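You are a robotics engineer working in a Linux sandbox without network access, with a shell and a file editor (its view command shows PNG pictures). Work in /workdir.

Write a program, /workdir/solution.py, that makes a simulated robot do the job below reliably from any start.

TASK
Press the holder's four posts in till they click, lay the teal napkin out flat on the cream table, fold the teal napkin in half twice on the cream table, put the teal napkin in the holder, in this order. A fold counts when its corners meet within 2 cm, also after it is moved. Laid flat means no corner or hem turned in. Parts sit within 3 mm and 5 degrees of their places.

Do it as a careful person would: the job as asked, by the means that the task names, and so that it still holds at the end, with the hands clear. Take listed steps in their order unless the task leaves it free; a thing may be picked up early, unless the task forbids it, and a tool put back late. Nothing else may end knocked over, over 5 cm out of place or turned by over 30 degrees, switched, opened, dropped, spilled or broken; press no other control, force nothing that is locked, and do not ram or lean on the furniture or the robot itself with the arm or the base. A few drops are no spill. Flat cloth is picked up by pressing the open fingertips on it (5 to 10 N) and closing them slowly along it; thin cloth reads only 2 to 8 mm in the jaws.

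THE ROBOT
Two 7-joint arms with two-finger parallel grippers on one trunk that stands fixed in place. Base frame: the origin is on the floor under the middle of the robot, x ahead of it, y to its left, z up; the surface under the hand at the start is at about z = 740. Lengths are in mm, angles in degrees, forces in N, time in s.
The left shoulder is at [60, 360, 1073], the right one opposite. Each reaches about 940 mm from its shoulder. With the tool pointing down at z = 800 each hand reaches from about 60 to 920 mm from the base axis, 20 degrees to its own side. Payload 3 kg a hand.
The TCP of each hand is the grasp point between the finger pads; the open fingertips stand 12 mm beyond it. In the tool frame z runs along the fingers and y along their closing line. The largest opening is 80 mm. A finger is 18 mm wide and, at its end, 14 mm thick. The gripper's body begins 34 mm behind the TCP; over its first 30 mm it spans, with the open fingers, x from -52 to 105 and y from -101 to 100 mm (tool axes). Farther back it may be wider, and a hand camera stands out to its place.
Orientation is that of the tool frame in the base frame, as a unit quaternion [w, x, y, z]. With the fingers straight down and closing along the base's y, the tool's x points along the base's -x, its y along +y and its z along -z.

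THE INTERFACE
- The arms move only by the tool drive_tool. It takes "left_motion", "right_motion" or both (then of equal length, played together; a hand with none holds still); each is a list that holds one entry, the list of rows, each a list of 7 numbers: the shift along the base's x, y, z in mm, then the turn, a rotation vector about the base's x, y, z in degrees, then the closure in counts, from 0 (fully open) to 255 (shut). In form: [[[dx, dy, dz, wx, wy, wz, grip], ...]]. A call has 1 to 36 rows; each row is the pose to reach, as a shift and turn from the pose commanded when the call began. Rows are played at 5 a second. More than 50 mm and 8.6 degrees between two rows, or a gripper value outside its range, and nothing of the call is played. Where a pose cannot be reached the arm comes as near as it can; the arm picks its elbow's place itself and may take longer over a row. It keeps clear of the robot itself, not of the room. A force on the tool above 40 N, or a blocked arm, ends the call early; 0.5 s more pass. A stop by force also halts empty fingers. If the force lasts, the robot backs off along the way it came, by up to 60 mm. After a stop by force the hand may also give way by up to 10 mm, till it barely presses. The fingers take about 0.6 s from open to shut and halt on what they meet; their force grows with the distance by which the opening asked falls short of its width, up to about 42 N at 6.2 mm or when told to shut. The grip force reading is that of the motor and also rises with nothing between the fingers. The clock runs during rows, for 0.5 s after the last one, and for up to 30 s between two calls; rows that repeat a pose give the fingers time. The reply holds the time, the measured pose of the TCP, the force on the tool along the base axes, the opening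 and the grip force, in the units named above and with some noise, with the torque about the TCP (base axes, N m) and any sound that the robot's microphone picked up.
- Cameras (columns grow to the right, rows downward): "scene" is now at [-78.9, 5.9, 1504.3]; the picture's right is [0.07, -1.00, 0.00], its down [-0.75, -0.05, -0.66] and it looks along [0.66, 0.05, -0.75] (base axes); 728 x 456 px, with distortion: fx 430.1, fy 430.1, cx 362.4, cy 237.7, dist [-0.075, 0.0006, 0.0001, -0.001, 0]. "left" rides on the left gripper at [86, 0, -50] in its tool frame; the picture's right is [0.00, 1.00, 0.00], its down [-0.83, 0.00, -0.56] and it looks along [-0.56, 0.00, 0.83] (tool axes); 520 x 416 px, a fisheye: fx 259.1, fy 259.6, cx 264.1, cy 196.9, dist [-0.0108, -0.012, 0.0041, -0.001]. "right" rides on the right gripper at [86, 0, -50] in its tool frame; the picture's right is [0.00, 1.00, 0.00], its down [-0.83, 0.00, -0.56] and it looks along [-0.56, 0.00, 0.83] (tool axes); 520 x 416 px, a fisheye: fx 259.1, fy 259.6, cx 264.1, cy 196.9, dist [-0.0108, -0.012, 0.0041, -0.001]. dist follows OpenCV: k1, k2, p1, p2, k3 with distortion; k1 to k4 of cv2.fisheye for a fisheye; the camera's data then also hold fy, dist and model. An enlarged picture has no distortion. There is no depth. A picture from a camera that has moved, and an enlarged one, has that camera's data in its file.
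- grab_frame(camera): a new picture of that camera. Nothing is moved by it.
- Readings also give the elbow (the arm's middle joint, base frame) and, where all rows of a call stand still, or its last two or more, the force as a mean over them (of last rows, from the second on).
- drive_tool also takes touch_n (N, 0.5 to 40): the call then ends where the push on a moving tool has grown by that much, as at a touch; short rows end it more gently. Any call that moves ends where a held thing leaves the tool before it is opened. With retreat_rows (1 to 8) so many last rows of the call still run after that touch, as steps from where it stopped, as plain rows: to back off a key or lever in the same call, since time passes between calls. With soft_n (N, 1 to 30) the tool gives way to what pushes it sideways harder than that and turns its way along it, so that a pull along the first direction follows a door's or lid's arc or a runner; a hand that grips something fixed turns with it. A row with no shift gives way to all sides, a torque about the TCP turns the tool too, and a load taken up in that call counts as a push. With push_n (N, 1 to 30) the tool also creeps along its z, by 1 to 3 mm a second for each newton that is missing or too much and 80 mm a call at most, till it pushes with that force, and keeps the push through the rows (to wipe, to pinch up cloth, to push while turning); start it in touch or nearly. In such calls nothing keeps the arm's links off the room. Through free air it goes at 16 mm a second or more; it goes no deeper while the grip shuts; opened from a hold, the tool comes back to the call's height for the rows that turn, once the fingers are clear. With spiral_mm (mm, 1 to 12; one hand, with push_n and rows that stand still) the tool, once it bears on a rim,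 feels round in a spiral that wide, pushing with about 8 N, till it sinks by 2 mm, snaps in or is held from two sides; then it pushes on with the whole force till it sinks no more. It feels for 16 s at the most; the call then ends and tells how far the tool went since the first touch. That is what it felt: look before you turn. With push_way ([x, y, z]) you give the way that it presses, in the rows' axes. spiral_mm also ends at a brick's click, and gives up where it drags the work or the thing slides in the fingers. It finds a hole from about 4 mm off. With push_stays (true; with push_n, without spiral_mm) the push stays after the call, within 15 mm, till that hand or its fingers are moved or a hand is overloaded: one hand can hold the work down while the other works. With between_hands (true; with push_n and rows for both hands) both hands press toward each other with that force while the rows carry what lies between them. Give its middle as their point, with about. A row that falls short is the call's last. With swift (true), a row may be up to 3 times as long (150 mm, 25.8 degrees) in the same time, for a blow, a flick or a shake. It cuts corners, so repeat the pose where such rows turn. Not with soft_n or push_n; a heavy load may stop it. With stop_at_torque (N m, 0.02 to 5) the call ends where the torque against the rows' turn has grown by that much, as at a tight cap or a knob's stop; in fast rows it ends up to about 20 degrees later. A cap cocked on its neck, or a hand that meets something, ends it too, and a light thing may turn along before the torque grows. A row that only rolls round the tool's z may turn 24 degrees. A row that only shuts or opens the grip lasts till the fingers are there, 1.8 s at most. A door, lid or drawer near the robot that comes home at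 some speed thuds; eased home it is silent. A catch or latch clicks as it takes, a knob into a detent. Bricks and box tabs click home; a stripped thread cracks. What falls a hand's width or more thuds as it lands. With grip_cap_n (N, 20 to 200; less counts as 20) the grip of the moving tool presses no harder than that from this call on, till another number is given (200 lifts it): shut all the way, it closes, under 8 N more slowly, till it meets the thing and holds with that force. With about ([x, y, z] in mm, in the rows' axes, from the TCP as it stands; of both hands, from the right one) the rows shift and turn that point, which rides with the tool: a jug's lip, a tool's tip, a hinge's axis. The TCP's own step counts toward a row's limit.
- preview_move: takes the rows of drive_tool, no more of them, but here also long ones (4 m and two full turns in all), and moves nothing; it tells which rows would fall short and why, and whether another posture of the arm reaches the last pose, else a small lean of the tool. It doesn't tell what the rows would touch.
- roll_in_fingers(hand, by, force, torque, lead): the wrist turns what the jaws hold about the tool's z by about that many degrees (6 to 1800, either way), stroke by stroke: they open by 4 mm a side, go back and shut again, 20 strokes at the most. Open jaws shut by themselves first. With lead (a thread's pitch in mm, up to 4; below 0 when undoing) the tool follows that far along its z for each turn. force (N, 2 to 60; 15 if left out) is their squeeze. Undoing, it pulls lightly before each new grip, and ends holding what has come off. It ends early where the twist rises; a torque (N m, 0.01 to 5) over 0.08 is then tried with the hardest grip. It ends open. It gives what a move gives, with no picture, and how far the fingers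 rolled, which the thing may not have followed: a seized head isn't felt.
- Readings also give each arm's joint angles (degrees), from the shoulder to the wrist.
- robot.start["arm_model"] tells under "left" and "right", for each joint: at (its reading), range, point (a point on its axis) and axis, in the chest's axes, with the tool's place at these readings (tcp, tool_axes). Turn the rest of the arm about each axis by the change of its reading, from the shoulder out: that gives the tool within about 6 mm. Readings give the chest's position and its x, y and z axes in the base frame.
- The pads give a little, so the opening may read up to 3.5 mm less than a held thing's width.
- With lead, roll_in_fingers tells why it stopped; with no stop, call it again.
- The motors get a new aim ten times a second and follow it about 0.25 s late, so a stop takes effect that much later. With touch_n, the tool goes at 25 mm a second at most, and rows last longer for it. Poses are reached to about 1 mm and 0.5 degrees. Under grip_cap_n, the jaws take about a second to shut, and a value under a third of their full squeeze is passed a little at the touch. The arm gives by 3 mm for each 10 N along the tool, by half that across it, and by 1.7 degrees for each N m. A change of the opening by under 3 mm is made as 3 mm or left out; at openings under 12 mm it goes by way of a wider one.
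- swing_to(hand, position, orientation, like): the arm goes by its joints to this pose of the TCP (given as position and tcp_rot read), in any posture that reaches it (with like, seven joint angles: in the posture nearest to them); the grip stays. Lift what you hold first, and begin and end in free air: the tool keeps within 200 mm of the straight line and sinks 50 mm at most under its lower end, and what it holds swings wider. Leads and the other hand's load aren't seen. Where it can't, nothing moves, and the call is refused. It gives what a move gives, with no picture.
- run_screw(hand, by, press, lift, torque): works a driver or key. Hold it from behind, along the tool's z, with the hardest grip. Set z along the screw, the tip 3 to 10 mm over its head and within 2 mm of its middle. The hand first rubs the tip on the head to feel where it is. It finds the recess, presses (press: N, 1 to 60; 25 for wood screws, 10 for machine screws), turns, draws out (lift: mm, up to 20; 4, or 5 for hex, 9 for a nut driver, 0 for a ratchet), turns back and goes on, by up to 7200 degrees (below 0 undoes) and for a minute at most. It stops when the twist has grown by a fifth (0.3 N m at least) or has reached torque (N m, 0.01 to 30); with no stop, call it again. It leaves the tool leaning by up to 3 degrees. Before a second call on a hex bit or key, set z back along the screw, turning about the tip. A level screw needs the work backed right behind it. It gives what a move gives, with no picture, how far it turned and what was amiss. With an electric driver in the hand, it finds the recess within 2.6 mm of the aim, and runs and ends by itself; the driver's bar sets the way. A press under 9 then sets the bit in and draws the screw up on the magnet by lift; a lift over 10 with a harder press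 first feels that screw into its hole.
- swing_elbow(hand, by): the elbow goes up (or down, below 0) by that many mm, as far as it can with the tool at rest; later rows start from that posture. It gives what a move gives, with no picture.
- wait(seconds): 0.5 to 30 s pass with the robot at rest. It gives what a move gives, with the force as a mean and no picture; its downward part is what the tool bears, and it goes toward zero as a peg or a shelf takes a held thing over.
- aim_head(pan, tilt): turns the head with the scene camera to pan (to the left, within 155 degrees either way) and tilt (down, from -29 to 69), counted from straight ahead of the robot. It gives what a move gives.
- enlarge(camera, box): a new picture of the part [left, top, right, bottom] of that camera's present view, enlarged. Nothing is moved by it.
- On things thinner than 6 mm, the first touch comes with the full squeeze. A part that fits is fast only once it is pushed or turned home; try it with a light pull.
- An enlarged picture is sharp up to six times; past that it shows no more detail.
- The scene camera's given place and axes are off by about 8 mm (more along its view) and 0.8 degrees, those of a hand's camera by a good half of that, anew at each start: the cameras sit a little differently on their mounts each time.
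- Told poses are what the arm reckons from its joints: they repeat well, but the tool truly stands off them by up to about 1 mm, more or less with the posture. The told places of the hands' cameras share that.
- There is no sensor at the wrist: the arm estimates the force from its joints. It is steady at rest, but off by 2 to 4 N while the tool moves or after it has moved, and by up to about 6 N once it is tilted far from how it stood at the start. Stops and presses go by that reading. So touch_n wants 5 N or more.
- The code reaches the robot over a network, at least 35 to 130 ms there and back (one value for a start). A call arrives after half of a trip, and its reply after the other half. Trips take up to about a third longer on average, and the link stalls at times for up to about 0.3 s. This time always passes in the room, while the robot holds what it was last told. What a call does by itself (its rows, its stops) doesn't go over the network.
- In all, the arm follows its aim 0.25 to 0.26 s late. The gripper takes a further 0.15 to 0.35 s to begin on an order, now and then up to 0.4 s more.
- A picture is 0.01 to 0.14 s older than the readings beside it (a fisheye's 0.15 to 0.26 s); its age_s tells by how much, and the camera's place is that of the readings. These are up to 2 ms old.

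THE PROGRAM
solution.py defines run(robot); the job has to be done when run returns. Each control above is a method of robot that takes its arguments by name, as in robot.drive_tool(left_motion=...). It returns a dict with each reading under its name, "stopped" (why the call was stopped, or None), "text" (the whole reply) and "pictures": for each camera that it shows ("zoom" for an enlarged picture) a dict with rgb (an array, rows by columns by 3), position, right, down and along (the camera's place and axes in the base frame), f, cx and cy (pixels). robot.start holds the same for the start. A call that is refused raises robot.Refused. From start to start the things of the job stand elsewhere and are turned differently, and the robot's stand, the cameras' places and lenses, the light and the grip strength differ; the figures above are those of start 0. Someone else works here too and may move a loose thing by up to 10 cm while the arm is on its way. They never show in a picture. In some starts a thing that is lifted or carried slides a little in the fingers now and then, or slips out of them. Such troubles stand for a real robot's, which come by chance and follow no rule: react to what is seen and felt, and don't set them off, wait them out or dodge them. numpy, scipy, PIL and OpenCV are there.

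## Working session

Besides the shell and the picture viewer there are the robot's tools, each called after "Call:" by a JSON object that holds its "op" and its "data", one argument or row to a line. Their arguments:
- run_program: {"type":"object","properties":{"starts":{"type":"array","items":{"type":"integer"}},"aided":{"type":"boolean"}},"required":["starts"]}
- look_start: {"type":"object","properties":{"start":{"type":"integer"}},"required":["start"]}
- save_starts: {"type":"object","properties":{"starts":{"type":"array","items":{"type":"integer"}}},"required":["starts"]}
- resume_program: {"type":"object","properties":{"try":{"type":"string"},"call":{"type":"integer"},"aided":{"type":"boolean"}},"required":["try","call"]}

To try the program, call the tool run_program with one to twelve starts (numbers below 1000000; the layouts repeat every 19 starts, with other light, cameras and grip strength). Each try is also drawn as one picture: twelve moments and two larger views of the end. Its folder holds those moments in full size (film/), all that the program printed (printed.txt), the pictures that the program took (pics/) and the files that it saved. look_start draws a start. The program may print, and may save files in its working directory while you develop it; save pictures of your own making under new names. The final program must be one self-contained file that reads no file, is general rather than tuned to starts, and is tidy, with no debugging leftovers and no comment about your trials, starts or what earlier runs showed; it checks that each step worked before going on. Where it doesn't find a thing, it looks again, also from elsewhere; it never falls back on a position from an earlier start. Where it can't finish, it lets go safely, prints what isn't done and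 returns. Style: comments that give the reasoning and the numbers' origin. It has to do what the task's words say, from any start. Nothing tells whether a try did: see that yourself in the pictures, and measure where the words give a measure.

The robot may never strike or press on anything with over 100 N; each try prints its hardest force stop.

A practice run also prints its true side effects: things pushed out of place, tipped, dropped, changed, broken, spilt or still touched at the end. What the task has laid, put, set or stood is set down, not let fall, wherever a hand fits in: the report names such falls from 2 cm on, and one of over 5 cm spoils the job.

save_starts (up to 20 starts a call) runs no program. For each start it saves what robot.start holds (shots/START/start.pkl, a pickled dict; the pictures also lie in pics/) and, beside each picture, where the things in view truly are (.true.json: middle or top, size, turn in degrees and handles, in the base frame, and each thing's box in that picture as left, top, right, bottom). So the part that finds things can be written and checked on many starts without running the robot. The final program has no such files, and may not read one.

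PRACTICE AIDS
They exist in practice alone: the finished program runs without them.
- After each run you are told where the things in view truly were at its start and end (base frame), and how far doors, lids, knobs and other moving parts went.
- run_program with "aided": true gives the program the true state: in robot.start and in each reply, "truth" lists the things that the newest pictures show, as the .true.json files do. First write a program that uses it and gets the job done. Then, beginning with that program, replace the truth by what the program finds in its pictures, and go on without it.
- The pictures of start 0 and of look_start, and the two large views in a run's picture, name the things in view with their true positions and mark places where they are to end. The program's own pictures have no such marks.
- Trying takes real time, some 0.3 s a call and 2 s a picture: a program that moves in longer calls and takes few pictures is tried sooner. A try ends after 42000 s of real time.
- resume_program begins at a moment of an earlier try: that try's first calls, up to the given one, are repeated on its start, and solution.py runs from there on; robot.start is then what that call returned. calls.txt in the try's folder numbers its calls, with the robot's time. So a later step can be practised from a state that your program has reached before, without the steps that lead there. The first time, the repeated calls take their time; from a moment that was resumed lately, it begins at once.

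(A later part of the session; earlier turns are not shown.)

```bash
cd /workdir; for r in 130 136; do echo == $r; awk '/#fold_first/{p=1;n=0} p{print; n++} /SEE lay_flat/{p=0}' runs/162_start$r/log.txt | grep -vE "slide:|slid <|grip |shift" | cut -c1-210; done
```

```text
== 130
  #fold_first max 382 [[374, 3, 1], [0, 0, 0], [11, -8, 1], [382, -12, 3]]
  match left 18 true 17
  match right 12 true 14
   holder [ 760.3 -329.2    4.9] 0.66 [58 18  0 64]
   holder [ 760.3 -329.2    4.9] 0.66 [58 18  0 64]
   post [ 749.9 -207.4] score [0.66, 0.69]
   holder [ 595.5 -244.    38.3] 0.71 [64 62 67 61]
   post [ 670.5 -340.7] score [0.7, 0.73]
   holder [ 575.  -255.1   32.5] 0.73 [64 63 67 63]
SEE fold_and_load #143 [606.  90.  37.] 379 179 fill 0.951 cell [0.0, 0.9, 0.94] area 65 C 4 | open 0.52 top 754 hems 374 14 371 17 diag 363 382 z [742 741 742 744] t 1902
  middle [[185, 1], [-189, -2], [-178, -10], [193, -14]]
  pinch <[551.2 160.  753.5] yaw -53 lean [ 6.7 -8.7]> <[646.5  32.6 753.3] yaw 127 lean [-5.5  7.2]> off [0.7 0.  0. ] [ 1.  -0.1 -0.2] F [8.3 6.4 7.8 5.1] w [1.7, 1.9] t 1928.1
  @held 160 [1.7, 1.9] [[166, 12, -30], [-173, 2, -30], [-160, -4, -29], [171, -3, -27]]
  left behind 0.57
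SEE fold_and_load #149 [600.  78.  39.] 337 182 fill 0.911 cell [0.0, 0.04, 0.93] area 56 C 3 | open 0.45 top 769 hems 338 10 330 12 diag 329 340 z [741 741 742 743] t 1946
SEE run #150 [600.  78.  39.] 337 182 fill 0.91 cell [0.0, 0.04, 0.93] area 56 C 3 | open 0.45 top 769 hems 338 10 330 12 diag 329 340 z [741 741 742 743] t 1946
   holder [ 574.8 -255.1   32.5] 0.73 [64 62 67 63]
   post [ 508.9 -152.8] score [0.76, 0.83]
   holder [ 746.9 -331.5   -0.1] 0.72 [56 61  0 66]
   holder [ 746.9 -331.5   -0.1] 0.72 [56 61  0 66]
lane 84 near 231 between -196 325
SEE lay_flat #151 [600.  78.  39.] 337 182 fill 0.912 cell [0.0, 0.04, 0.93] area 56 C 3 | open 0.45 top 769 hems 338 10 330 12 diag 329 340 z [741 741 742 743] t 1972
== 136
  #fold_first max 376 [[-1, -8, 6], [0, 0, 0], [-376, 1, 0], [-374, -8, 1]]
  match left 11 true 10
  match right 9 true 9
   holder [ 741.2 -282.3   -3.4] 0.73 [36 63 67 64]
   post [ 748.9 -161. ] score [0.62, 0.65]
   holder [ 582.8 -204.7   32. ] 0.74 [63 63 67 64]
SEE fold_and_load #58 [605. 120.  37.] 373 183 fill 0.955 cell [0.0, 0.87, 0.91] area 65 C 4 | open 0.51 top 756 hems 10 376 9 373 diag 375 375 z [747 741 741 742] t 925
  middle [[188, -9], [189, -1], [-186, -1], [-185, -9]]
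  pinch <[553.9 189.5 753.5] yaw -53 lean [ 6.6 -8.8]> <[650.3  63.  753.3] yaw 127 lean [-5.4  7.2]> off [ 1.4  0.1 -0.2] [ 1.7  0.2 -0.1] F [7.6 6.4 7.1 5.8] w [2.0, 1.8] t 948.0
  @held 159 [2.0, 1.8] [[169, 4, -24], [178, 6, -30], [-175, 6, -30], [-164, -1, -29]]
  left behind 0.81
SEE fold_and_load #64 [605. 116.  37.] 337 185 fill 0.917 cell [0.0, 0.43, 0.86] area 57 C 4 | open 0.45 top 759 hems 18 337 12 312 diag 321 328 z [747 741 741 742] t 972
SEE run #65 [605. 116.  37.] 337 185 fill 0.917 cell [0.0, 0.43, 0.85] area 57 C 4 | open 0.45 top 759 hems 18 337 12 312 diag 321 328 z [747 741 741 742] t 972
   holder [ 582.9 -204.7   32. ] 0.73 [63 63 67 64]
   post [ 517.8 -102.3] score [0.73, 0.79]
   holder [ 747.7 -283.9    0.3] 0.72 [46 63  0 67]
   holder [ 747.7 -283.9    0.3] 0.72 [46 63  0 67]
lane 122 near 279 between -148 347
SEE lay_flat #66 [605. 116.  37.] 337 185 fill 0.912 cell [0.0, 0.43, 0.86] area 57 C 4 | open 0.45 top 759 hems 18 337 12 312 diag 321 328 z [747 741 741 742] t 996
  #fold_first max 382 [[-11, -9, 3], [0, 0, 0], [-377, 5, 0], [-382, -14, 5]]
  match left 14 true 14
  match right 18 true 20
   holder [ 747.5 -284.     0.3] 0.72 [46 63  0 67]
   holder [ 747.5 -284.     0.3] 0.72 [46 63  0 67]
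   post [ 747.7 -160.7] score [0.63, 0.67]
   holder [ 588.9 -201.8   34.8] 0.74 [63 63 67 64]
   post [ 657.3 -302.9] score [0.68, 0.71]
   holder [ 576.7 -205.9   31.3] 0.74 [64 62 67 64]
SEE fold_and_load #116 [591. 134.  34.] 376 183 fill 0.932 cell [0.0, 0.05, 0.93] area 64 C 2 | open 0.5 top 764 hems 14 377 20 371 diag 367 382 z [744 741 741 746] t 1472
  middle [[184, -13], [195, -5], [-183, 1], [-187, -18]]
  pinch <[541.1 203.6 753.5] yaw -56 lean [ 6.2 -9.1]> <[633.1  74.  753.3] yaw 124 lean [-5.1  7.4]> off [ 1.5  0.1 -0.1] [1.7 0.  0. ] F [5.9 7.9 7.9 5.8] w [2.2, 3.2] t 1497.3
  @held 159 [2.2, 3.2] [[166, 0, -28], [181, -4, -31], [-161, 12, -31], [-165, -6, -26]]
  left behind 0.81
SEE fold_and_load #122 [599. 135.  33.] 325 184 fill 0.894 cell [0.0, 0.04, 0.84] area 53 C 2 | open 0.43 top 765 hems 16 316 17 303 diag 301 318 z [744 741 741 746] t 1518
SEE run #123 [599. 135.  33.] 325 184 fill 0.893 cell [0.0, 0.05, 0.84] area 53 C 2 | open 0.43 top 765 hems 16 316 17 303 diag 301 318 z [744 741 741 746] t 1518
   holder [ 576.7 -205.9   31.3] 0.74 [63 62 67 63]
   post [ 513.4 -102.5] score [0.72, 0.78]
   holder [ 747.4 -284.2    0.3] 0.72 [46 63  0 67]
   holder [ 747.4 -284.2    0.3] 0.72 [46 63  0 67]
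lane 122 near 279 between -149 347
SEE lay_flat #124 [599. 135.  33.] 325 184 fill 0.891 cell [0.0, 0.05, 0.84] area 53 C 2 | open 0.43 top 765 hems 16 316 17 303 diag 301 318 z [744 741 741 746] t 1545
```

```bash
cd /workdir; cat > /tmp/mid.py <<'E'
import sys,glob,re,numpy as np
for b in sys.argv[1:]:
  for r in sorted(glob.glob(f'/workdir/runs/{b}_*')):
    L=open(r+'/log.txt').read().splitlines()
    for i,l in enumerate(L):
        if l.startswith('  middle [['):
            C=np.array(eval(l[l.index('[['):])); a=sorted(C[C[:,0]>0][:,1]); c=sorted(C[C[:,0]<0][:,1])
            p=next((x for x in L[i:i+8] if x.startswith('  pinch')),''); lb=next((x.split()[-1] for x in L[i:i+10] if 'left behind' in x),None)
            st=sum('stop:' in x for x in L[i:i+4])
            print(r[14:],a,c,'mid',np.mean([a[0],c[0]]),np.mean([a[-1],c[-1]]),'lb',lb,re.sub(r'.*off','off',p)[:-9],'stops',st)
E
python3 /tmp/mid.py 161 162 | sed 's/np.int64//g; s/[()]//g'
```

```text
161_start124 [-12, -1] [-16, -3] mid -14.0 -2.0 lb 0.0 off [1.1 0.3 0.1] [ 1.8  0.5 -0.3] F [ 5.2  7.4 11.5  3.9] w [3.1, 1.9] stops 0
161_start126 [-9, 2] [-9, -1] mid -9.0 0.5 lb 0.0 off [1.6 0.  0. ] [1.8 0.2 0.2] F [7.1 7.2 6.4 6.6] w [2.4, 1.9 stops 0
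161_start128 [-6, -1] [-7, 1] mid -6.5 0.0 lb 0.0 off [1.4 0.2 0.1] [ 1.2  0.4 -0. ] F [7.2 6.5 6.9 6. ] w [3.6, 2.2 stops 0
161_start129 [-7, 0] [-10, 0] mid -8.5 0.0 lb 0.0 off [1.4 0.  0. ] [2.1 0.1 0. ] F [ 6.7  7.  14.6  4. ] w [2.4, 2.0 stops 0
161_start132 [-8, 1] [-7, 0] mid -7.5 0.5 lb 0.0 off [1.3 0.  0. ] [1.6 0.3 0.1] F [ 6.1  7.6 11.4  3.8] w [3.3, 1.9] stops 0
161_start133 [-14, -2] [-17, -6] mid -15.5 -4.0 lb 0.0 off [ 1.1 -0.1  0.4] [ 2.  -0.3 -0. ] F [ 7.3  7.  11.5  2.7] w [3.2, 1.7] stops 1
161_start134 [-13, -3] [-7, -2] mid -10.0 -2.5 lb 0.03 off [ 1.4  0.  -0.3] [ 1.   0.1 -0.1] F [ 7.3  6.8 10.2  3.7] w [3.4, 1.9 stops 0
161_start134 [-15, -2] [-3, -1] mid -9.0 -1.5 lb None  stops 0
162_start127 [-21, -7] [-15, -4] mid -18.0 -5.5 lb 0.0 off [ 0.9  0.2 -0.1] [ 1.7  0.1 -0.1] F [ 7.4  6.1 13.   3. ] w [3.3, 1.7] stops 0
162_start130 [-14, 1] [-10, -2] mid -12.0 -0.5 lb 0.57 off [0.7 0.  0. ] [ 1.  -0.1 -0.2] F [8.3 6.4 7.8 5.1] w [1.7, 1.9] stops 0
162_start136 [-9, -1] [-9, -1] mid -9.0 -1.0 lb 0.81 off [ 1.4  0.1 -0.2] [ 1.7  0.2 -0.1] F [7.6 6.4 7.1 5.8] w [2.0, 1.8 stops 0
162_start136 [-13, -5] [-18, 1] mid -15.5 -2.0 lb 0.81 off [ 1.5  0.1 -0.1] [1.7 0.  0. ] F [5.9 7.9 7.9 5.8] w [2.2, 3.2] stops 0
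162_start137 [-12, -2] [-15, -5] mid -13.5 -3.5 lb 0.04 off [1.5 0.  0. ] [ 1.8  0.1 -0.1] F [ 6.4  6.8 11.4  4.3] w [2.5, 1.9] stops 0
162_start137 [-18, -2] [-14, -1] mid -16.0 -1.5 lb 0.01 off [ 1.5  0.  -0.2] [1.7 0.1 0.1] F [ 9.   6.9 12.4  3.8] w [3.1, 1.9] stops 0
162_start138 [-9, -1] [-15, -2] mid -12.0 -1.5 lb 0.0 off [ 1.9 -0.  -0.1] [ 1.5 -0.  -0.1] F [ 7.7  8.  10.9  4.8] w [2.1, 1.8 stops 0
162_start139 [-13, -5] [-10, -5] mid -11.5 -5.0 lb 0.0 off [ 1.1 -0.1 -0.1] [1.4 0.  0. ] F [ 7.3  7.5 15.8  3.9] w [2.4, 1.8] stops 0
162_start141 [-12, 0] [-6, -1] mid -9.0 -0.5 lb 0.0 off [ 1.5  0.1 -0.1] [ 1.5  0.1 -0.2] F [8.2 7.7 9.7 6.4] w [4.1, 2.0 stops 0
162_start142 [-9, -2] [-12, -3] mid -10.5 -2.5 lb 0.0 off [1.6 0.2 0.2] [ 1.6 -0.1 -0.2] F [7.4 7.9 9.7 3.8] w [4.9, 1.9] stops 0
162_start143 [-10, 1] [-10, -1] mid -10.0 0.0 lb 0.01 off [ 1.4 -0.2 -0.1] [1.9 0.3 0. ] F [ 7.5  6.6 12.1  3.4] w [4.7, 1.8] stops 0
162_start144 [-2, 1] [-8, -2] mid -5.0 -0.5 lb 0.0 off [1.3 0.2 0.1] [ 1.6  0.1 -0.1] F [7.6 8.3 9.  5.6] w [2.2, 1.7] stops 0
162_start145 [-4, -1] [-12, 0] mid -8.0 -0.5 lb 0.0 off [1.5 0.2 0.1] [ 1.2  0.1 -0.2] F [6.9 6.8 6.1 7.2] w [2.4, 2.2 stops 0
```

```bash
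cd /workdir; cat /tmp/off.py; cat > /tmp/midv.py <<'E'
exec(open('/tmp/off.py').read())
import glob,re,pickle,cv2,numpy as np
tiles=[]
for b in ('161','162'):
  for r in sorted(glob.glob(f'/workdir/runs/{b}_*')):
    S=pickle.load(open(r+'/seen.pkl','rb'))
    for i,s in enumerate(S):
        if s['tag']=='behind':
            h=[x for x in S[:i] if x['tag']=='hover' and x['camera']=='left'][-1]
            V=lambda s: m.View(dict(s['picture'],rgb=cv2.imdecode(s['picture']['rgb'],1)),s['mount'])
            P=s['patch']; line=m.unit(P[0,0,:2]-P[-1,0,:2]); ahead=m.unit(P[0,-1,:2]-P[0,0,:2]); rim=P[0,16,:2]+28*line
            lb=m.teal_in(V(s),s['cream'],P).mean()
            g=m.level_grid(rim,-line,ahead,(-15,35),(-70,70)); im=V(h).sample(g); im=cv2.resize(im,None,fx=1.3,fy=1.3,interpolation=cv2.INTER_CUBIC)
            im=np.clip(im*(200/np.percentile(im,95)),0,255).astype(np.uint8)
            for sx in(-1,1): cv2.line(im,(int((70+sx*23.5)*2.6),int(16.5*2.6)),(int((70+sx*37.5)*2.6),int(16.5*2.6)),(255,0,0),1)
            cv2.putText(im,f'{r[-3:]} lb {lb:.2f}',(3,14),0,.5,(255,0,0) if lb>.2 else (0,0,0),1); tiles.append(np.pad(im,((2,2),(2,2),(0,0))))
while len(tiles)%4: tiles.append(tiles[0]*0)
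cv2.imwrite('/workdir/v/a.png',np.vstack([np.hstack(tiles[i:i+4]) for i in range(0,len(tiles),4)])[...,::-1])
E
python3 /tmp/midv.py
```

```text
import sys,pickle,numpy as np
sys.path.insert(0,'/workdir/src')
from dev import load_mod
m=load_mod()
def room_for(run):
    s=pickle.load(open(f'/workdir/runs/{run}/state.pkl','rb'))
    r=m.Room.__new__(m.Room); r.__dict__.update(s); r.in_block=[]
    class R:
        def pose(self,h): return m.PARK[h]
        def can_follow(self,w): return True
    r.rig=R(); return r
```

View /workdir/v/a.png

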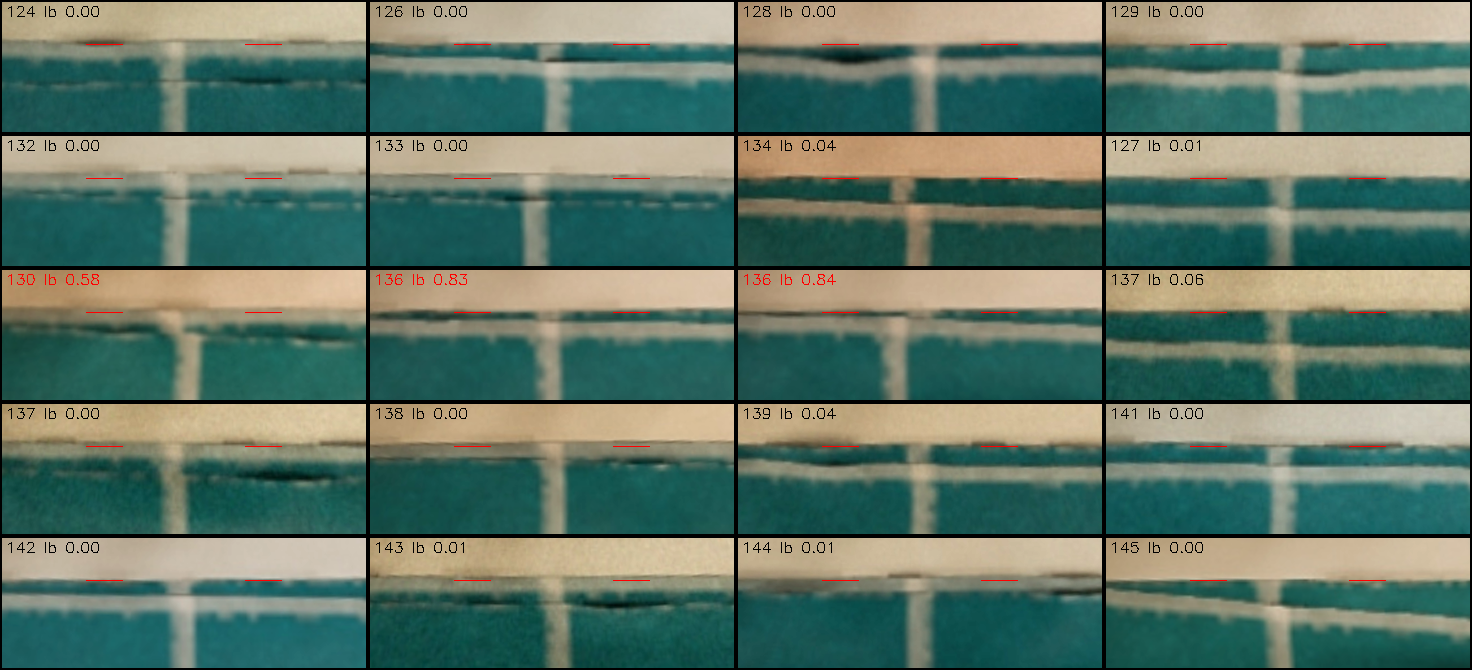

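```bash
cd /workdir; cat > /tmp/f1.py <<'E'
exec(open('/tmp/off.py').read())
import glob,re,pickle,cv2,numpy as np
tiles=[]; rows=[]
for r in sorted(glob.glob(f'/workdir/runs/162_*')):
    S=pickle.load(open(r+'/seen.pkl','rb'))
    V=lambda s: m.View(dict(s['picture'],rgb=cv2.imdecode(s['picture']['rgb'],1)),s['mount'])
    for i,s in enumerate(S):
        if s['tag']=='fold_and_load' and S[i-1]['tag']=='down' and S[i-3]['tag']=='arc':
            C=np.array(s['truth']['own_corners']); hang=[x for x in S[:i] if x['tag']=='hang'][-1]; Z=np.array(hang['truth']['own_corners'])[:,2]
            top=list(np.argsort(-Z)[:2]); low=[k for k in range(4) if k not in top]
            ahead=m.heading(-55); line=m.left_of(ahead); low.sort(key=lambda k:-C[k,:2]@line); top.sort(key=lambda k:-C[k,:2]@line)
            line=m.unit(C[low[0],:2]-C[low[1],:2]); ahead=-m.left_of(line); F=np.array([[*ahead,0],[*line,0],[0,0,1]])
            D=np.array(S[i-1]['truth']['own_corners'])
            o=lambda C,j,sg: (F@(C[top[j]]-C[low[j]])*[1,sg,1]).round().astype(int).tolist()
            print(r[-3:],i,'max',round(max(m.dist(C[a],C[b]) for a,b in zip(top,low))),'| back,in,z L',o(C,0,-1),'R',o(C,1,1),'| down L',o(D,0,-1),'R',o(D,1,1),'| low',round(m.dist(*C[low])),'top',round(m.dist(*C[top])),'lowz',C[low,2].astype(int))
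E
python3 /tmp/f1.py
```

```text
127 61 max 15 | back,in,z L [14, -1, -5] R [11, 0, 2] | down L [12, 41, -11] R [11, 40, 0] | low 374 top 375 lowz [749 741]
130 140 max 17 | back,in,z L [15, -8, 2] R [9, 11, 1] | down L [18, 35, -3] R [14, 39, 0] | low 374 top 371 lowz [742 741]
136 55 max 10 | back,in,z L [8, 1, 6] R [8, 1, 1] | down L [11, 41, -1] R [9, 40, -1] | low 376 top 373 lowz [741 741]
136 113 max 20 | back,in,z L [9, 11, 3] R [19, -4, 5] | down L [11, 47, 0] R [17, 51, -1] | low 377 top 371 lowz [741 741]
137 39 max 23 | back,in,z L [23, 0, 4] R [11, 2, -1] | down L [36, 34, -1] R [10, 41, -8] | low 376 top 374 lowz [743 745]
137 92 max 11 | back,in,z L [10, -3, 4] R [10, 2, 1] | down L [7, 37, -8] R [10, 37, -2] | low 373 top 374 lowz [744 741]
137 158 max 16 | back,in,z L [15, -4, -1] R [12, 3, 1] | down L [17, 31, -10] R [15, 41, 0] | low 372 top 373 lowz [748 741]
138 36 max 13 | back,in,z L [8, 2, 1] R [13, 2, 1] | down L [15, 44, 1] R [10, 41, 0] | low 377 top 373 lowz [741 741]
139 36 max 22 | back,in,z L [20, 8, 1] R [7, 5, 3] | down L [40, 27, 0] R [9, 38, -2] | low 375 top 362 lowz [741 741]
139 111 max 9 | back,in,z L [8, -2, 4] R [5, 4, -2] | down L [11, 40, 1] R [3, 38, -11] | low 374 top 372 lowz [741 746]
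140 76 max 32 | back,in,z L [5, 7, 1] R [31, 6, -6] | down L [11, 42, 0] R [34, 30, 3] | low 375 top 364 lowz [741 748]
141 47 max 12 | back,in,z L [12, -1, 1] R [5, 4, 3] | down L [13, 42, 0] R [7, 46, -1] | low 377 top 374 lowz [741 741]
142 47 max 21 | back,in,z L [1, 5, 1] R [21, 1, 2] | down L [7, 44, 0] R [21, 34, -4] | low 375 top 370 lowz [741 742]
142 84 max 10 | back,in,z L [7, -1, 1] R [9, 2, 4] | down L [10, 43, 0] R [11, 40, 0] | low 376 top 375 lowz [741 741]
143 69 max 11 | back,in,z L [11, -1, 1] R [8, 2, 3] | down L [15, 36, 1] R [11, 28, 0] | low 373 top 371 lowz [741 741]
144 39 max 25 | back,in,z L [21, -13, -2] R [5, 18, 1] | down L [25, 43, -5] R [11, 47, 0] | low 375 top 371 lowz [746 741]
144 141 max 11 | back,in,z L [3, 0, 0] R [6, 8, 5] | down L [12, 35, -6] R [8, 40, -1] | low 375 top 367 lowz [746 742]
145 64 max 20 | back,in,z L [3, 3, 1] R [12, 12, 11] | down L [8, 52, -6] R [12, 47, -1] | low 377 top 363 lowz [741 741]
145 136 max 26 | back,in,z L [21, -5, 9] R [-3, 25, 1] | down L [17, 46, -1] R [10, 51, 0] | low 377 top 357 lowz [741 741]
```

```bash
cd /workdir; cat /tmp/hv.py; cat /tmp/hs.py | head -30
```

```text
import sys; sys.path.insert(0,'/tmp')
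from off import *
from dev import *
rows=[]
def crop(d):
    im=cv2.imdecode(d['picture']['rgb'],1); return im
for spec in sys.argv[1:]:
    r,i,h=spec.split(':'); h={'l':'left','r':'right'}[h]; i=int(i)
    D=pickle.load(open(f'/workdir/runs/161_start{r}/seen.pkl','rb'))
    S=[(k,d) for k,d in enumerate(D[:i]) if d['camera']==h and d['tag'] in('hover','held','hang','arc','down')][-7:]
    for k,d in [S[j] for j in (0,1,2,5,6)]:
        im=crop(d)
        if d['tag']=='hover': im=im[40:260,110:410]
        else: im=im[150:370,110:410]
        im=cv2.resize(im,(400,293),interpolation=cv2.INTER_CUBIC); cv2.putText(im,f"{r}:{k} {h[0]} {d['tag']}",(3,14),0,0.5,(255,255,0),1); rows.append(im)
sheet(rows,5)
import re,glob,json,sys,numpy as np
for r in sorted(glob.glob('/workdir/runs/1[56]?_start*')):
    try: L=open(r+'/log.txt').read().splitlines()
    except: continue
    for i,l in enumerate(L):
        if l.startswith('  #fold_first'):
            j=i-2
            while j>0 and not L[j].startswith('SEE'): j-=1
            B=L[j:i]
            g=lambda t:[x for x in B if x.startswith('  '+t)]
            if not g('@held') : continue
            def two(x):
                gap=int(x.split()[1]); C=np.array(json.loads(x[x.index('[['):])); a=C[np.argmin(np.linalg.norm(C,axis=1))]; C2=C+[0,gap,0]; b=C2[np.argmin(np.linalg.norm(C2,axis=1))]*[1,-1,1]; return a.tolist(),b.tolist(),gap
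            C=np.array(json.loads(l[l.index('[['):])); o=np.argsort(C[:,0]); d=[round(np.linalg.norm(C[o[a]]-C[o[b]])) for a,b in((2,3),(0,1))]
            p=g('pinch')[0]; lean=re.findall(r'lean (\[[^\]]*\])',p); F=re.search(r'F (\[[^\]]*\])',p).group(1); w=re.search(r' w (\[[^\]]*\])',p).group(1)
            h=two(g('@held')[0]); dn=two(g('@down')[0]) if g('@down') else None
            ends=[x[x.rindex('['):] for x in g('end')]
            print(r[14:17],r.split('start')[1],'res',d,'held',*h,'down',*(dn or ['-']),w,'F',' '.join(F.strip('[]').split()[:2]),'stops',len([x for x in B[:B.index(p)] if 'stop:' in x]),*ends)
```

```bash
cd /workdir; python3 /tmp/hs.py | grep "^162" | cut -c5-200; sed -i 's/161_start/162_start/' /tmp/hv.py; python3 /tmp/hv.py 137:39:l 139:36:l 140:76:r 142:47:r 144:39:l 142:84:l
```

```text
127 res [15, 11] held [-3, 1, -29] [-2, 6, -27] 254 down [0, 15, -13] [-1, 15, -13] 254 [1.7, 2.3] F 10.6 6.5 stops 0 [(0, 4, 1)] [(1, 2, 0)]
130 res [17, 14] held [-3, 7, -27] [-5, 4, -29] 260 down [-1, 15, -14] [-7, 14, -14] 255 [2.4, 2.2] F 6. 6.6 stops 0 [(3, 0, -2)] [(2, 0, 1)]
136 res [10, 9] held [-4, 11, -24] [-4, 6, -28] 258 down [-2, 16, -13] [-3, 15, -13] 258 [2.2, 2.2] F 6.5 6.6 stops 0 [(0, 1, -1)] [(3, 2, -1)]
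136 res [15, 20] held [-5, 11, -24] [-6, 15, -20] 249 down [-3, 16, -14] [-3, 16, -14] 237 [2.2, 2.2] F 15.8 7.6 stops 0 [(0, -1, 0)] [(3, 1, 1)]
137 res [23, 11] held [0, 14, -31] [-5, 4, -30] 256 down [17, 21, -13] [-5, 16, -14] 253 [2.2, 2.2] F 7.1 8. stops 0 [(1, -4, 3)] [(0, 0, -1)]
137 res [11, 10] held [-8, 9, -25] [-3, 3, -30] 261 down [-5, 15, -14] [-5, 16, -14] 256 [1.9, 2.1] F 7.8 5.5 stops 0 [(0, -3, -1)] [(3, 1, 1)]
137 res [17, 12] held [-2, 12, -24] [-3, 3, -31] 260 down [-1, 16, -14] [-3, 16, -14] 255 [2.1, 2.1] F 13.7 6.2 stops 0 [(1, 2, 1)] [(2, 1, 1)]
138 res [8, 13] held [0, 6, -28] [-6, 10, -25] 257 down [2, 15, -13] [-1, 14, -14] 254 [1.8, 1.8] F 12.9 5.2 stops 0 [(3, 5, -2)] [(2, 6, 4)]
139 res [22, 9] held [6, 28, -18] [-9, 8, -28] 254 down [27, 28, -13] [-6, 17, -13] 254 [1.8, 2.1] F 13.6 12.2 stops 0 [(1, 1, 1)] [(0, -1, 1)]
139 res [9, 6] held [-2, 11, -24] [-6, 2, -30] 257 down [-2, 16, -13] [-7, 14, -14] 254 [1.8, 2.1] F 16. 6.1 stops 0 [(1, 2, 0)] [(0, -1, 3)]
140 res [9, 32] held [-5, 5, -29] [14, 28, -23] 258 down [-3, 15, -14] [12, 26, -5] 255 [2.2, 1.9] F 8.2 7.9 stops 0 [(2, 1, 1)] [(3, 1, 0)]
141 res [12, 7] held [-4, 7, -28] [-7, 3, -30] 261 down [-4, 14, -14] [-8, 14, -14] 254 [1.7, 2.4] F 12.7 7.3 stops 0 [(1, 0, -2)] [(0, 0, 0)]
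142 res [5, 21] held [-7, 12, -23] [-6, 7, -26] 258 down [-8, 12, -14] [-4, 16, -14] 254 [2.3, 2.3] F 5.7 7.3 stops 0 [(0, -3, -2)] [(1, -2, 1)]
142 res [7, 10] held [-8, 11, -24] [-8, 9, -27] 255 down [-5, 14, -14] [-7, 16, -14] 254 [1.9, 2.3] F 4.9 7.3 stops 0 [(0, -4, 0)] [(1, -2, 1)]
143 res [11, 9] held [-3, 4, -29] [-4, 4, -30] 262 down [-3, 16, -13] [-5, 15, -14] 254 [1.8, 2.3] F 5.8 5.7 stops 0 [(3, 1, -2)] [(2, 1, 2)]
144 res [25, 18] held [5, 16, -29] [-5, 3, -29] 249 down [7, 21, -13] [-3, 16, -14] 242 [2.2, 2.0] F 6.5 6.7 stops 0 [(1, 3, 3)] [(2, -1, 1)]
144 res [3, 11] held [-5, 9, -26] [-9, 11, -26] 256 down [-4, 15, -14] [-6, 17, -14] 254 [1.7, 2.5] F 8.9 6.5 stops 0 [(2, 0, 1)] [(3, -3, 2)]
145 res [4, 20] held [-7, 9, -23] [-9, 13, -22] 256 down [-8, 12, -13] [-6, 17, -14] 240 [1.8, 2.0] F 20.9 5.1 stops 0 [(0, 2, -3)] [(1, 1, 13)]
145 res [24, 25] held [-6, 14, -18] [-5, 2, -32] 249 down [-1, 16, -15] [-4, 15, -16] 240 [2.0, 1.7] F 11.3 5.3 stops 0 [(1, 3, 2)] [(2, -1, 3)]
```

View /workdir/v/a.png

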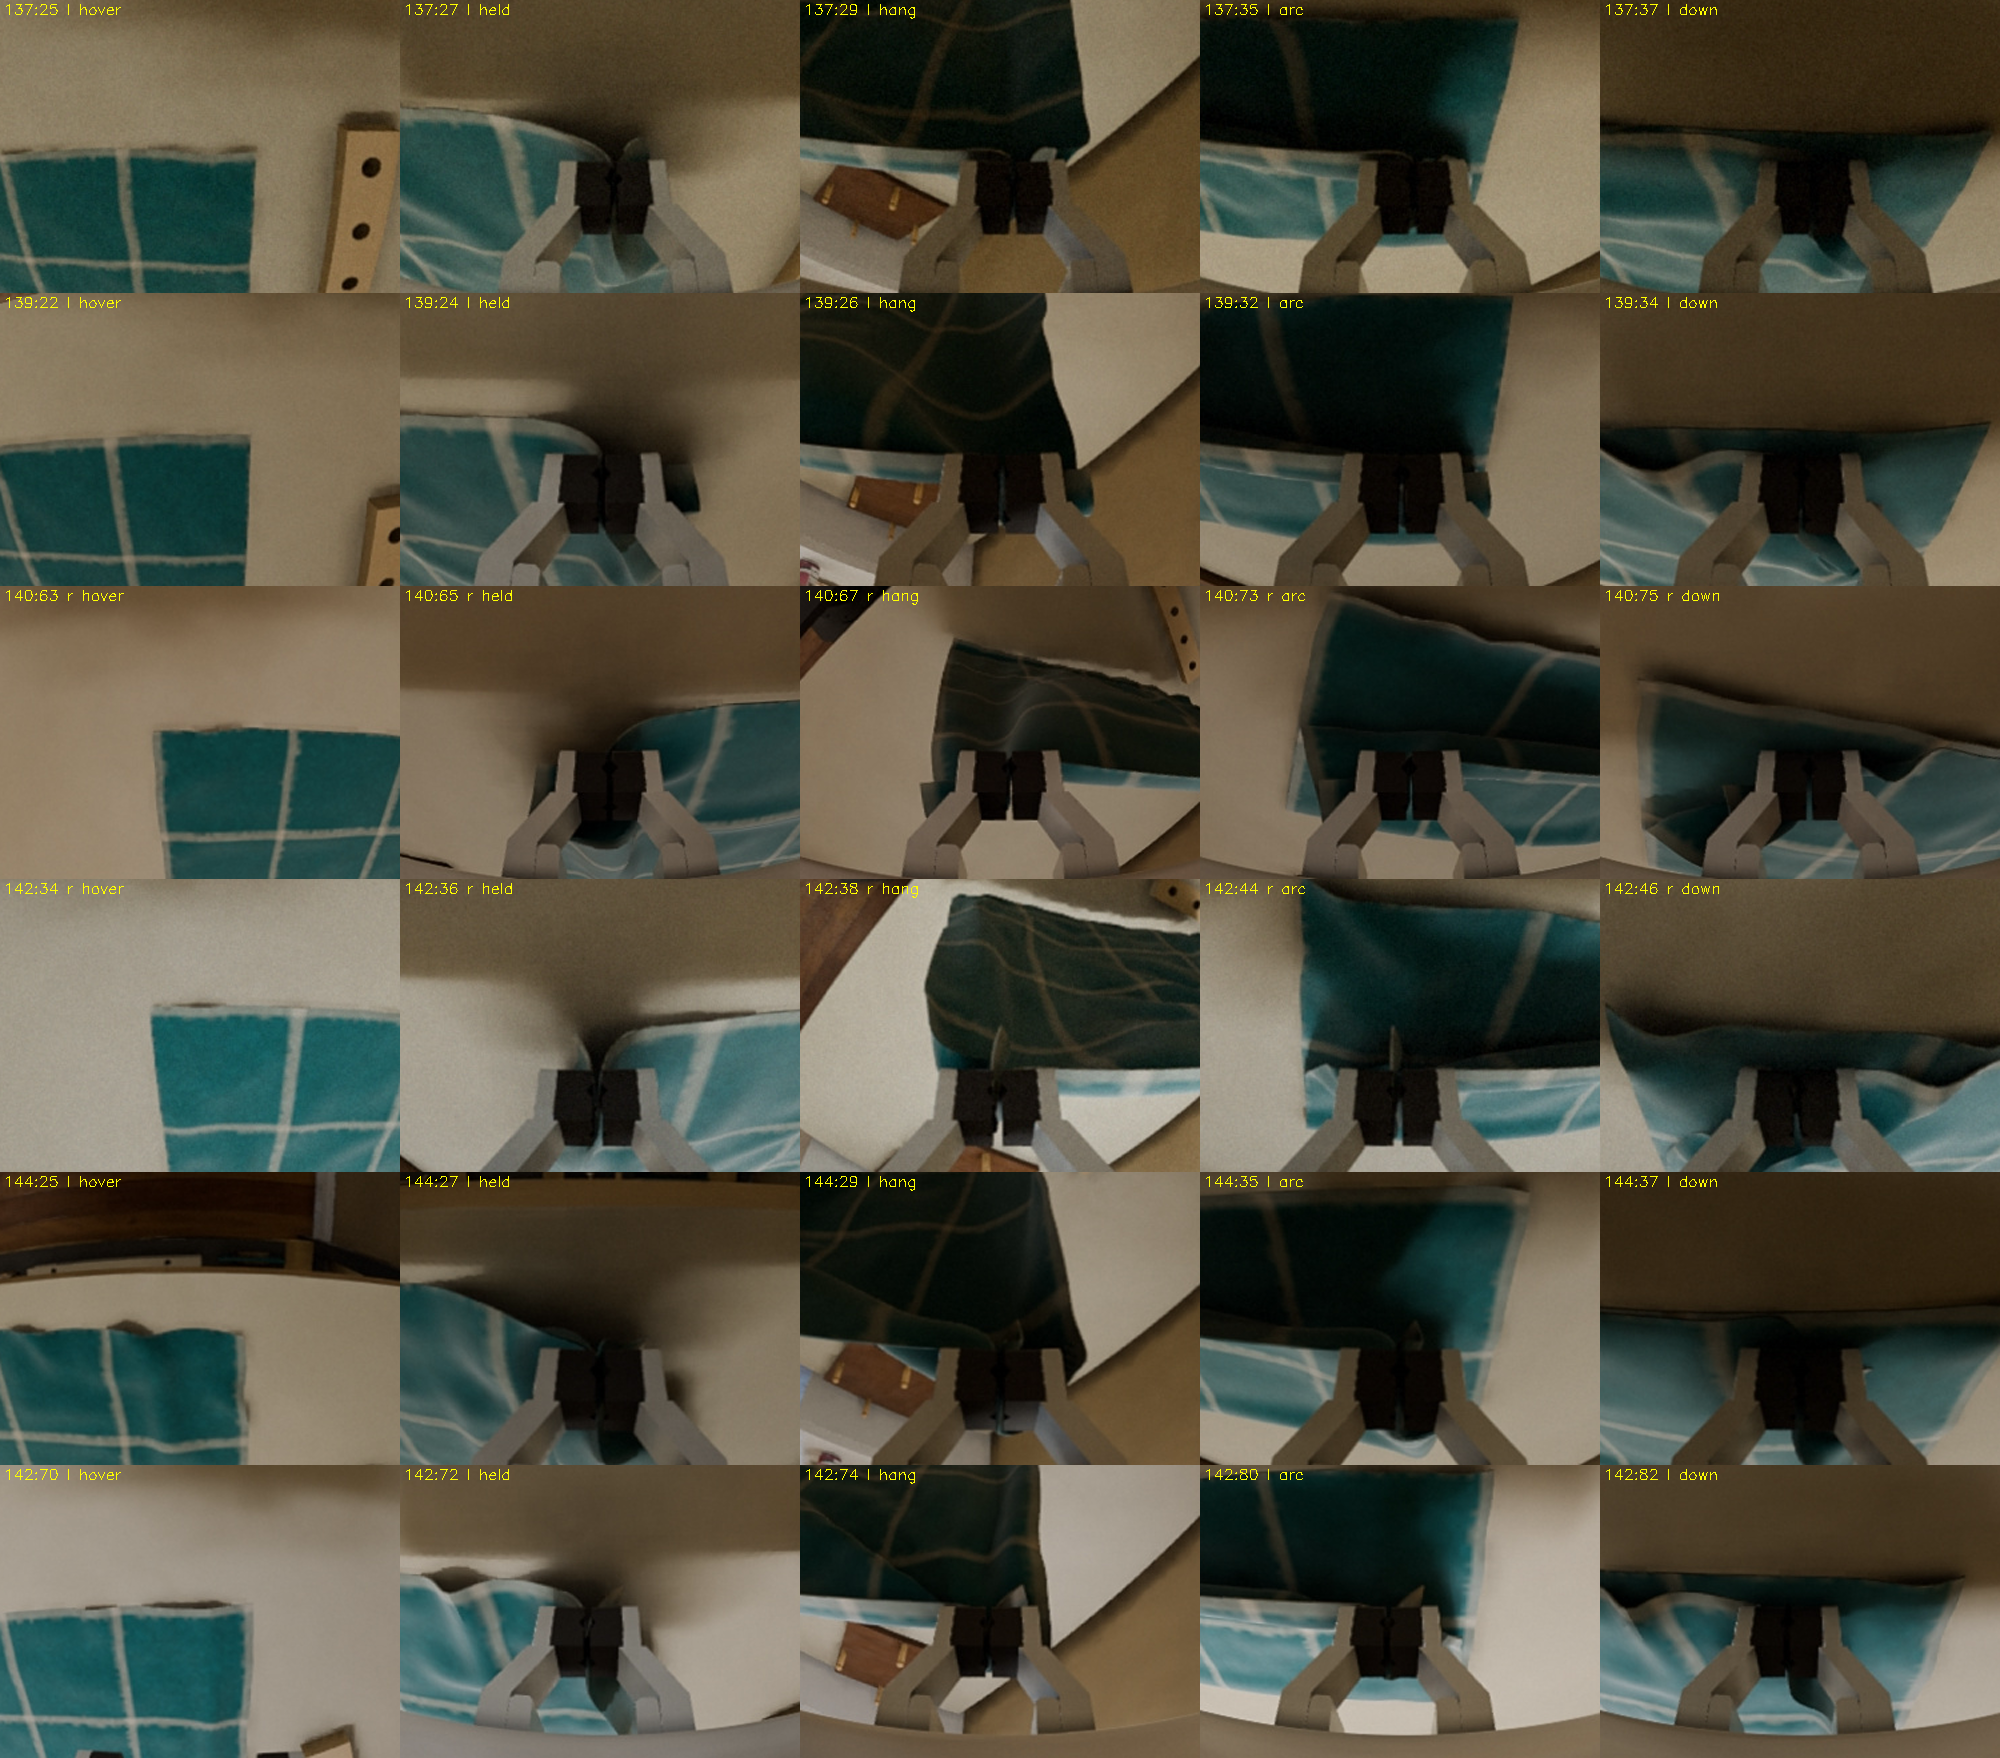

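```bash
cd /workdir; cat > /tmp/fl.py <<'E'
import sys; sys.path.insert(0,'/tmp')
from off import *
import cv2,re
tiles=[]
for spec in sys.argv[2:]:
    r,t0,t1=spec.split(':'); r=f'/workdir/runs/{sys.argv[1]}_start{r}'; S=pickle.load(open(r+'/seen.pkl','rb')); L=open(r+'/log.txt').read().splitlines()
    for i,l in enumerate(L):
        if l.startswith('SEE') and float(t0)<=float(l.split()[-1])<=float(t1):
            j=next((j for j in range(i+1,len(L)) if L[j].startswith('SEE')),len(L)); act=[x for x in L[i:j] if x.startswith((' move',' scrape',' turn','FLAT'))]
            if not act: continue
            s=S[int(l.split()[2][1:])]; v=m.View(dict(s['picture'],rgb=cv2.imdecode(s['picture']['rgb'],1)),s['mount'])
            c=np.array(re.search(r'\[([^\]]*)\]',l).group(1).split(),float)[:2]; ch=m.Chart(c,235.,2.2); im=v.sample(ch.grid(742)); im=np.clip(im*(215/np.percentile(im,95)),0,255).astype(np.uint8)
            for k,C in enumerate(np.array(s['truth']['own_corners'])): cv2.circle(im,tuple(ch.cells(C).astype(int).tolist()),3,[(255,0,0),(255,0,255),(0,0,255),(255,140,0)][k],-1)
            for p in re.findall(r'array\((\[[^\]]*\])',act[0]): cv2.drawMarker(im,tuple(ch.cells(eval(p)).astype(int).tolist()),(255,255,0),1,9,2)
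            cv2.putText(im,r[-3:]+' '+l.split()[-1]+' '+' '.join(act[0].replace('move','').split()[:2]),(2,11),0,.42,(0,0,0),1); tiles.append(im)
n=8
while len(tiles)%n: tiles.append(tiles[0]*0)
cv2.imwrite('/workdir/v/a.png',np.vstack([np.hstack(tiles[i:i+n]) for i in range(0,len(tiles),n)])[...,::-1])
E
python3 /tmp/fl.py 162 144:700:1820 140:1100:2200
```

```text
(no output)
```

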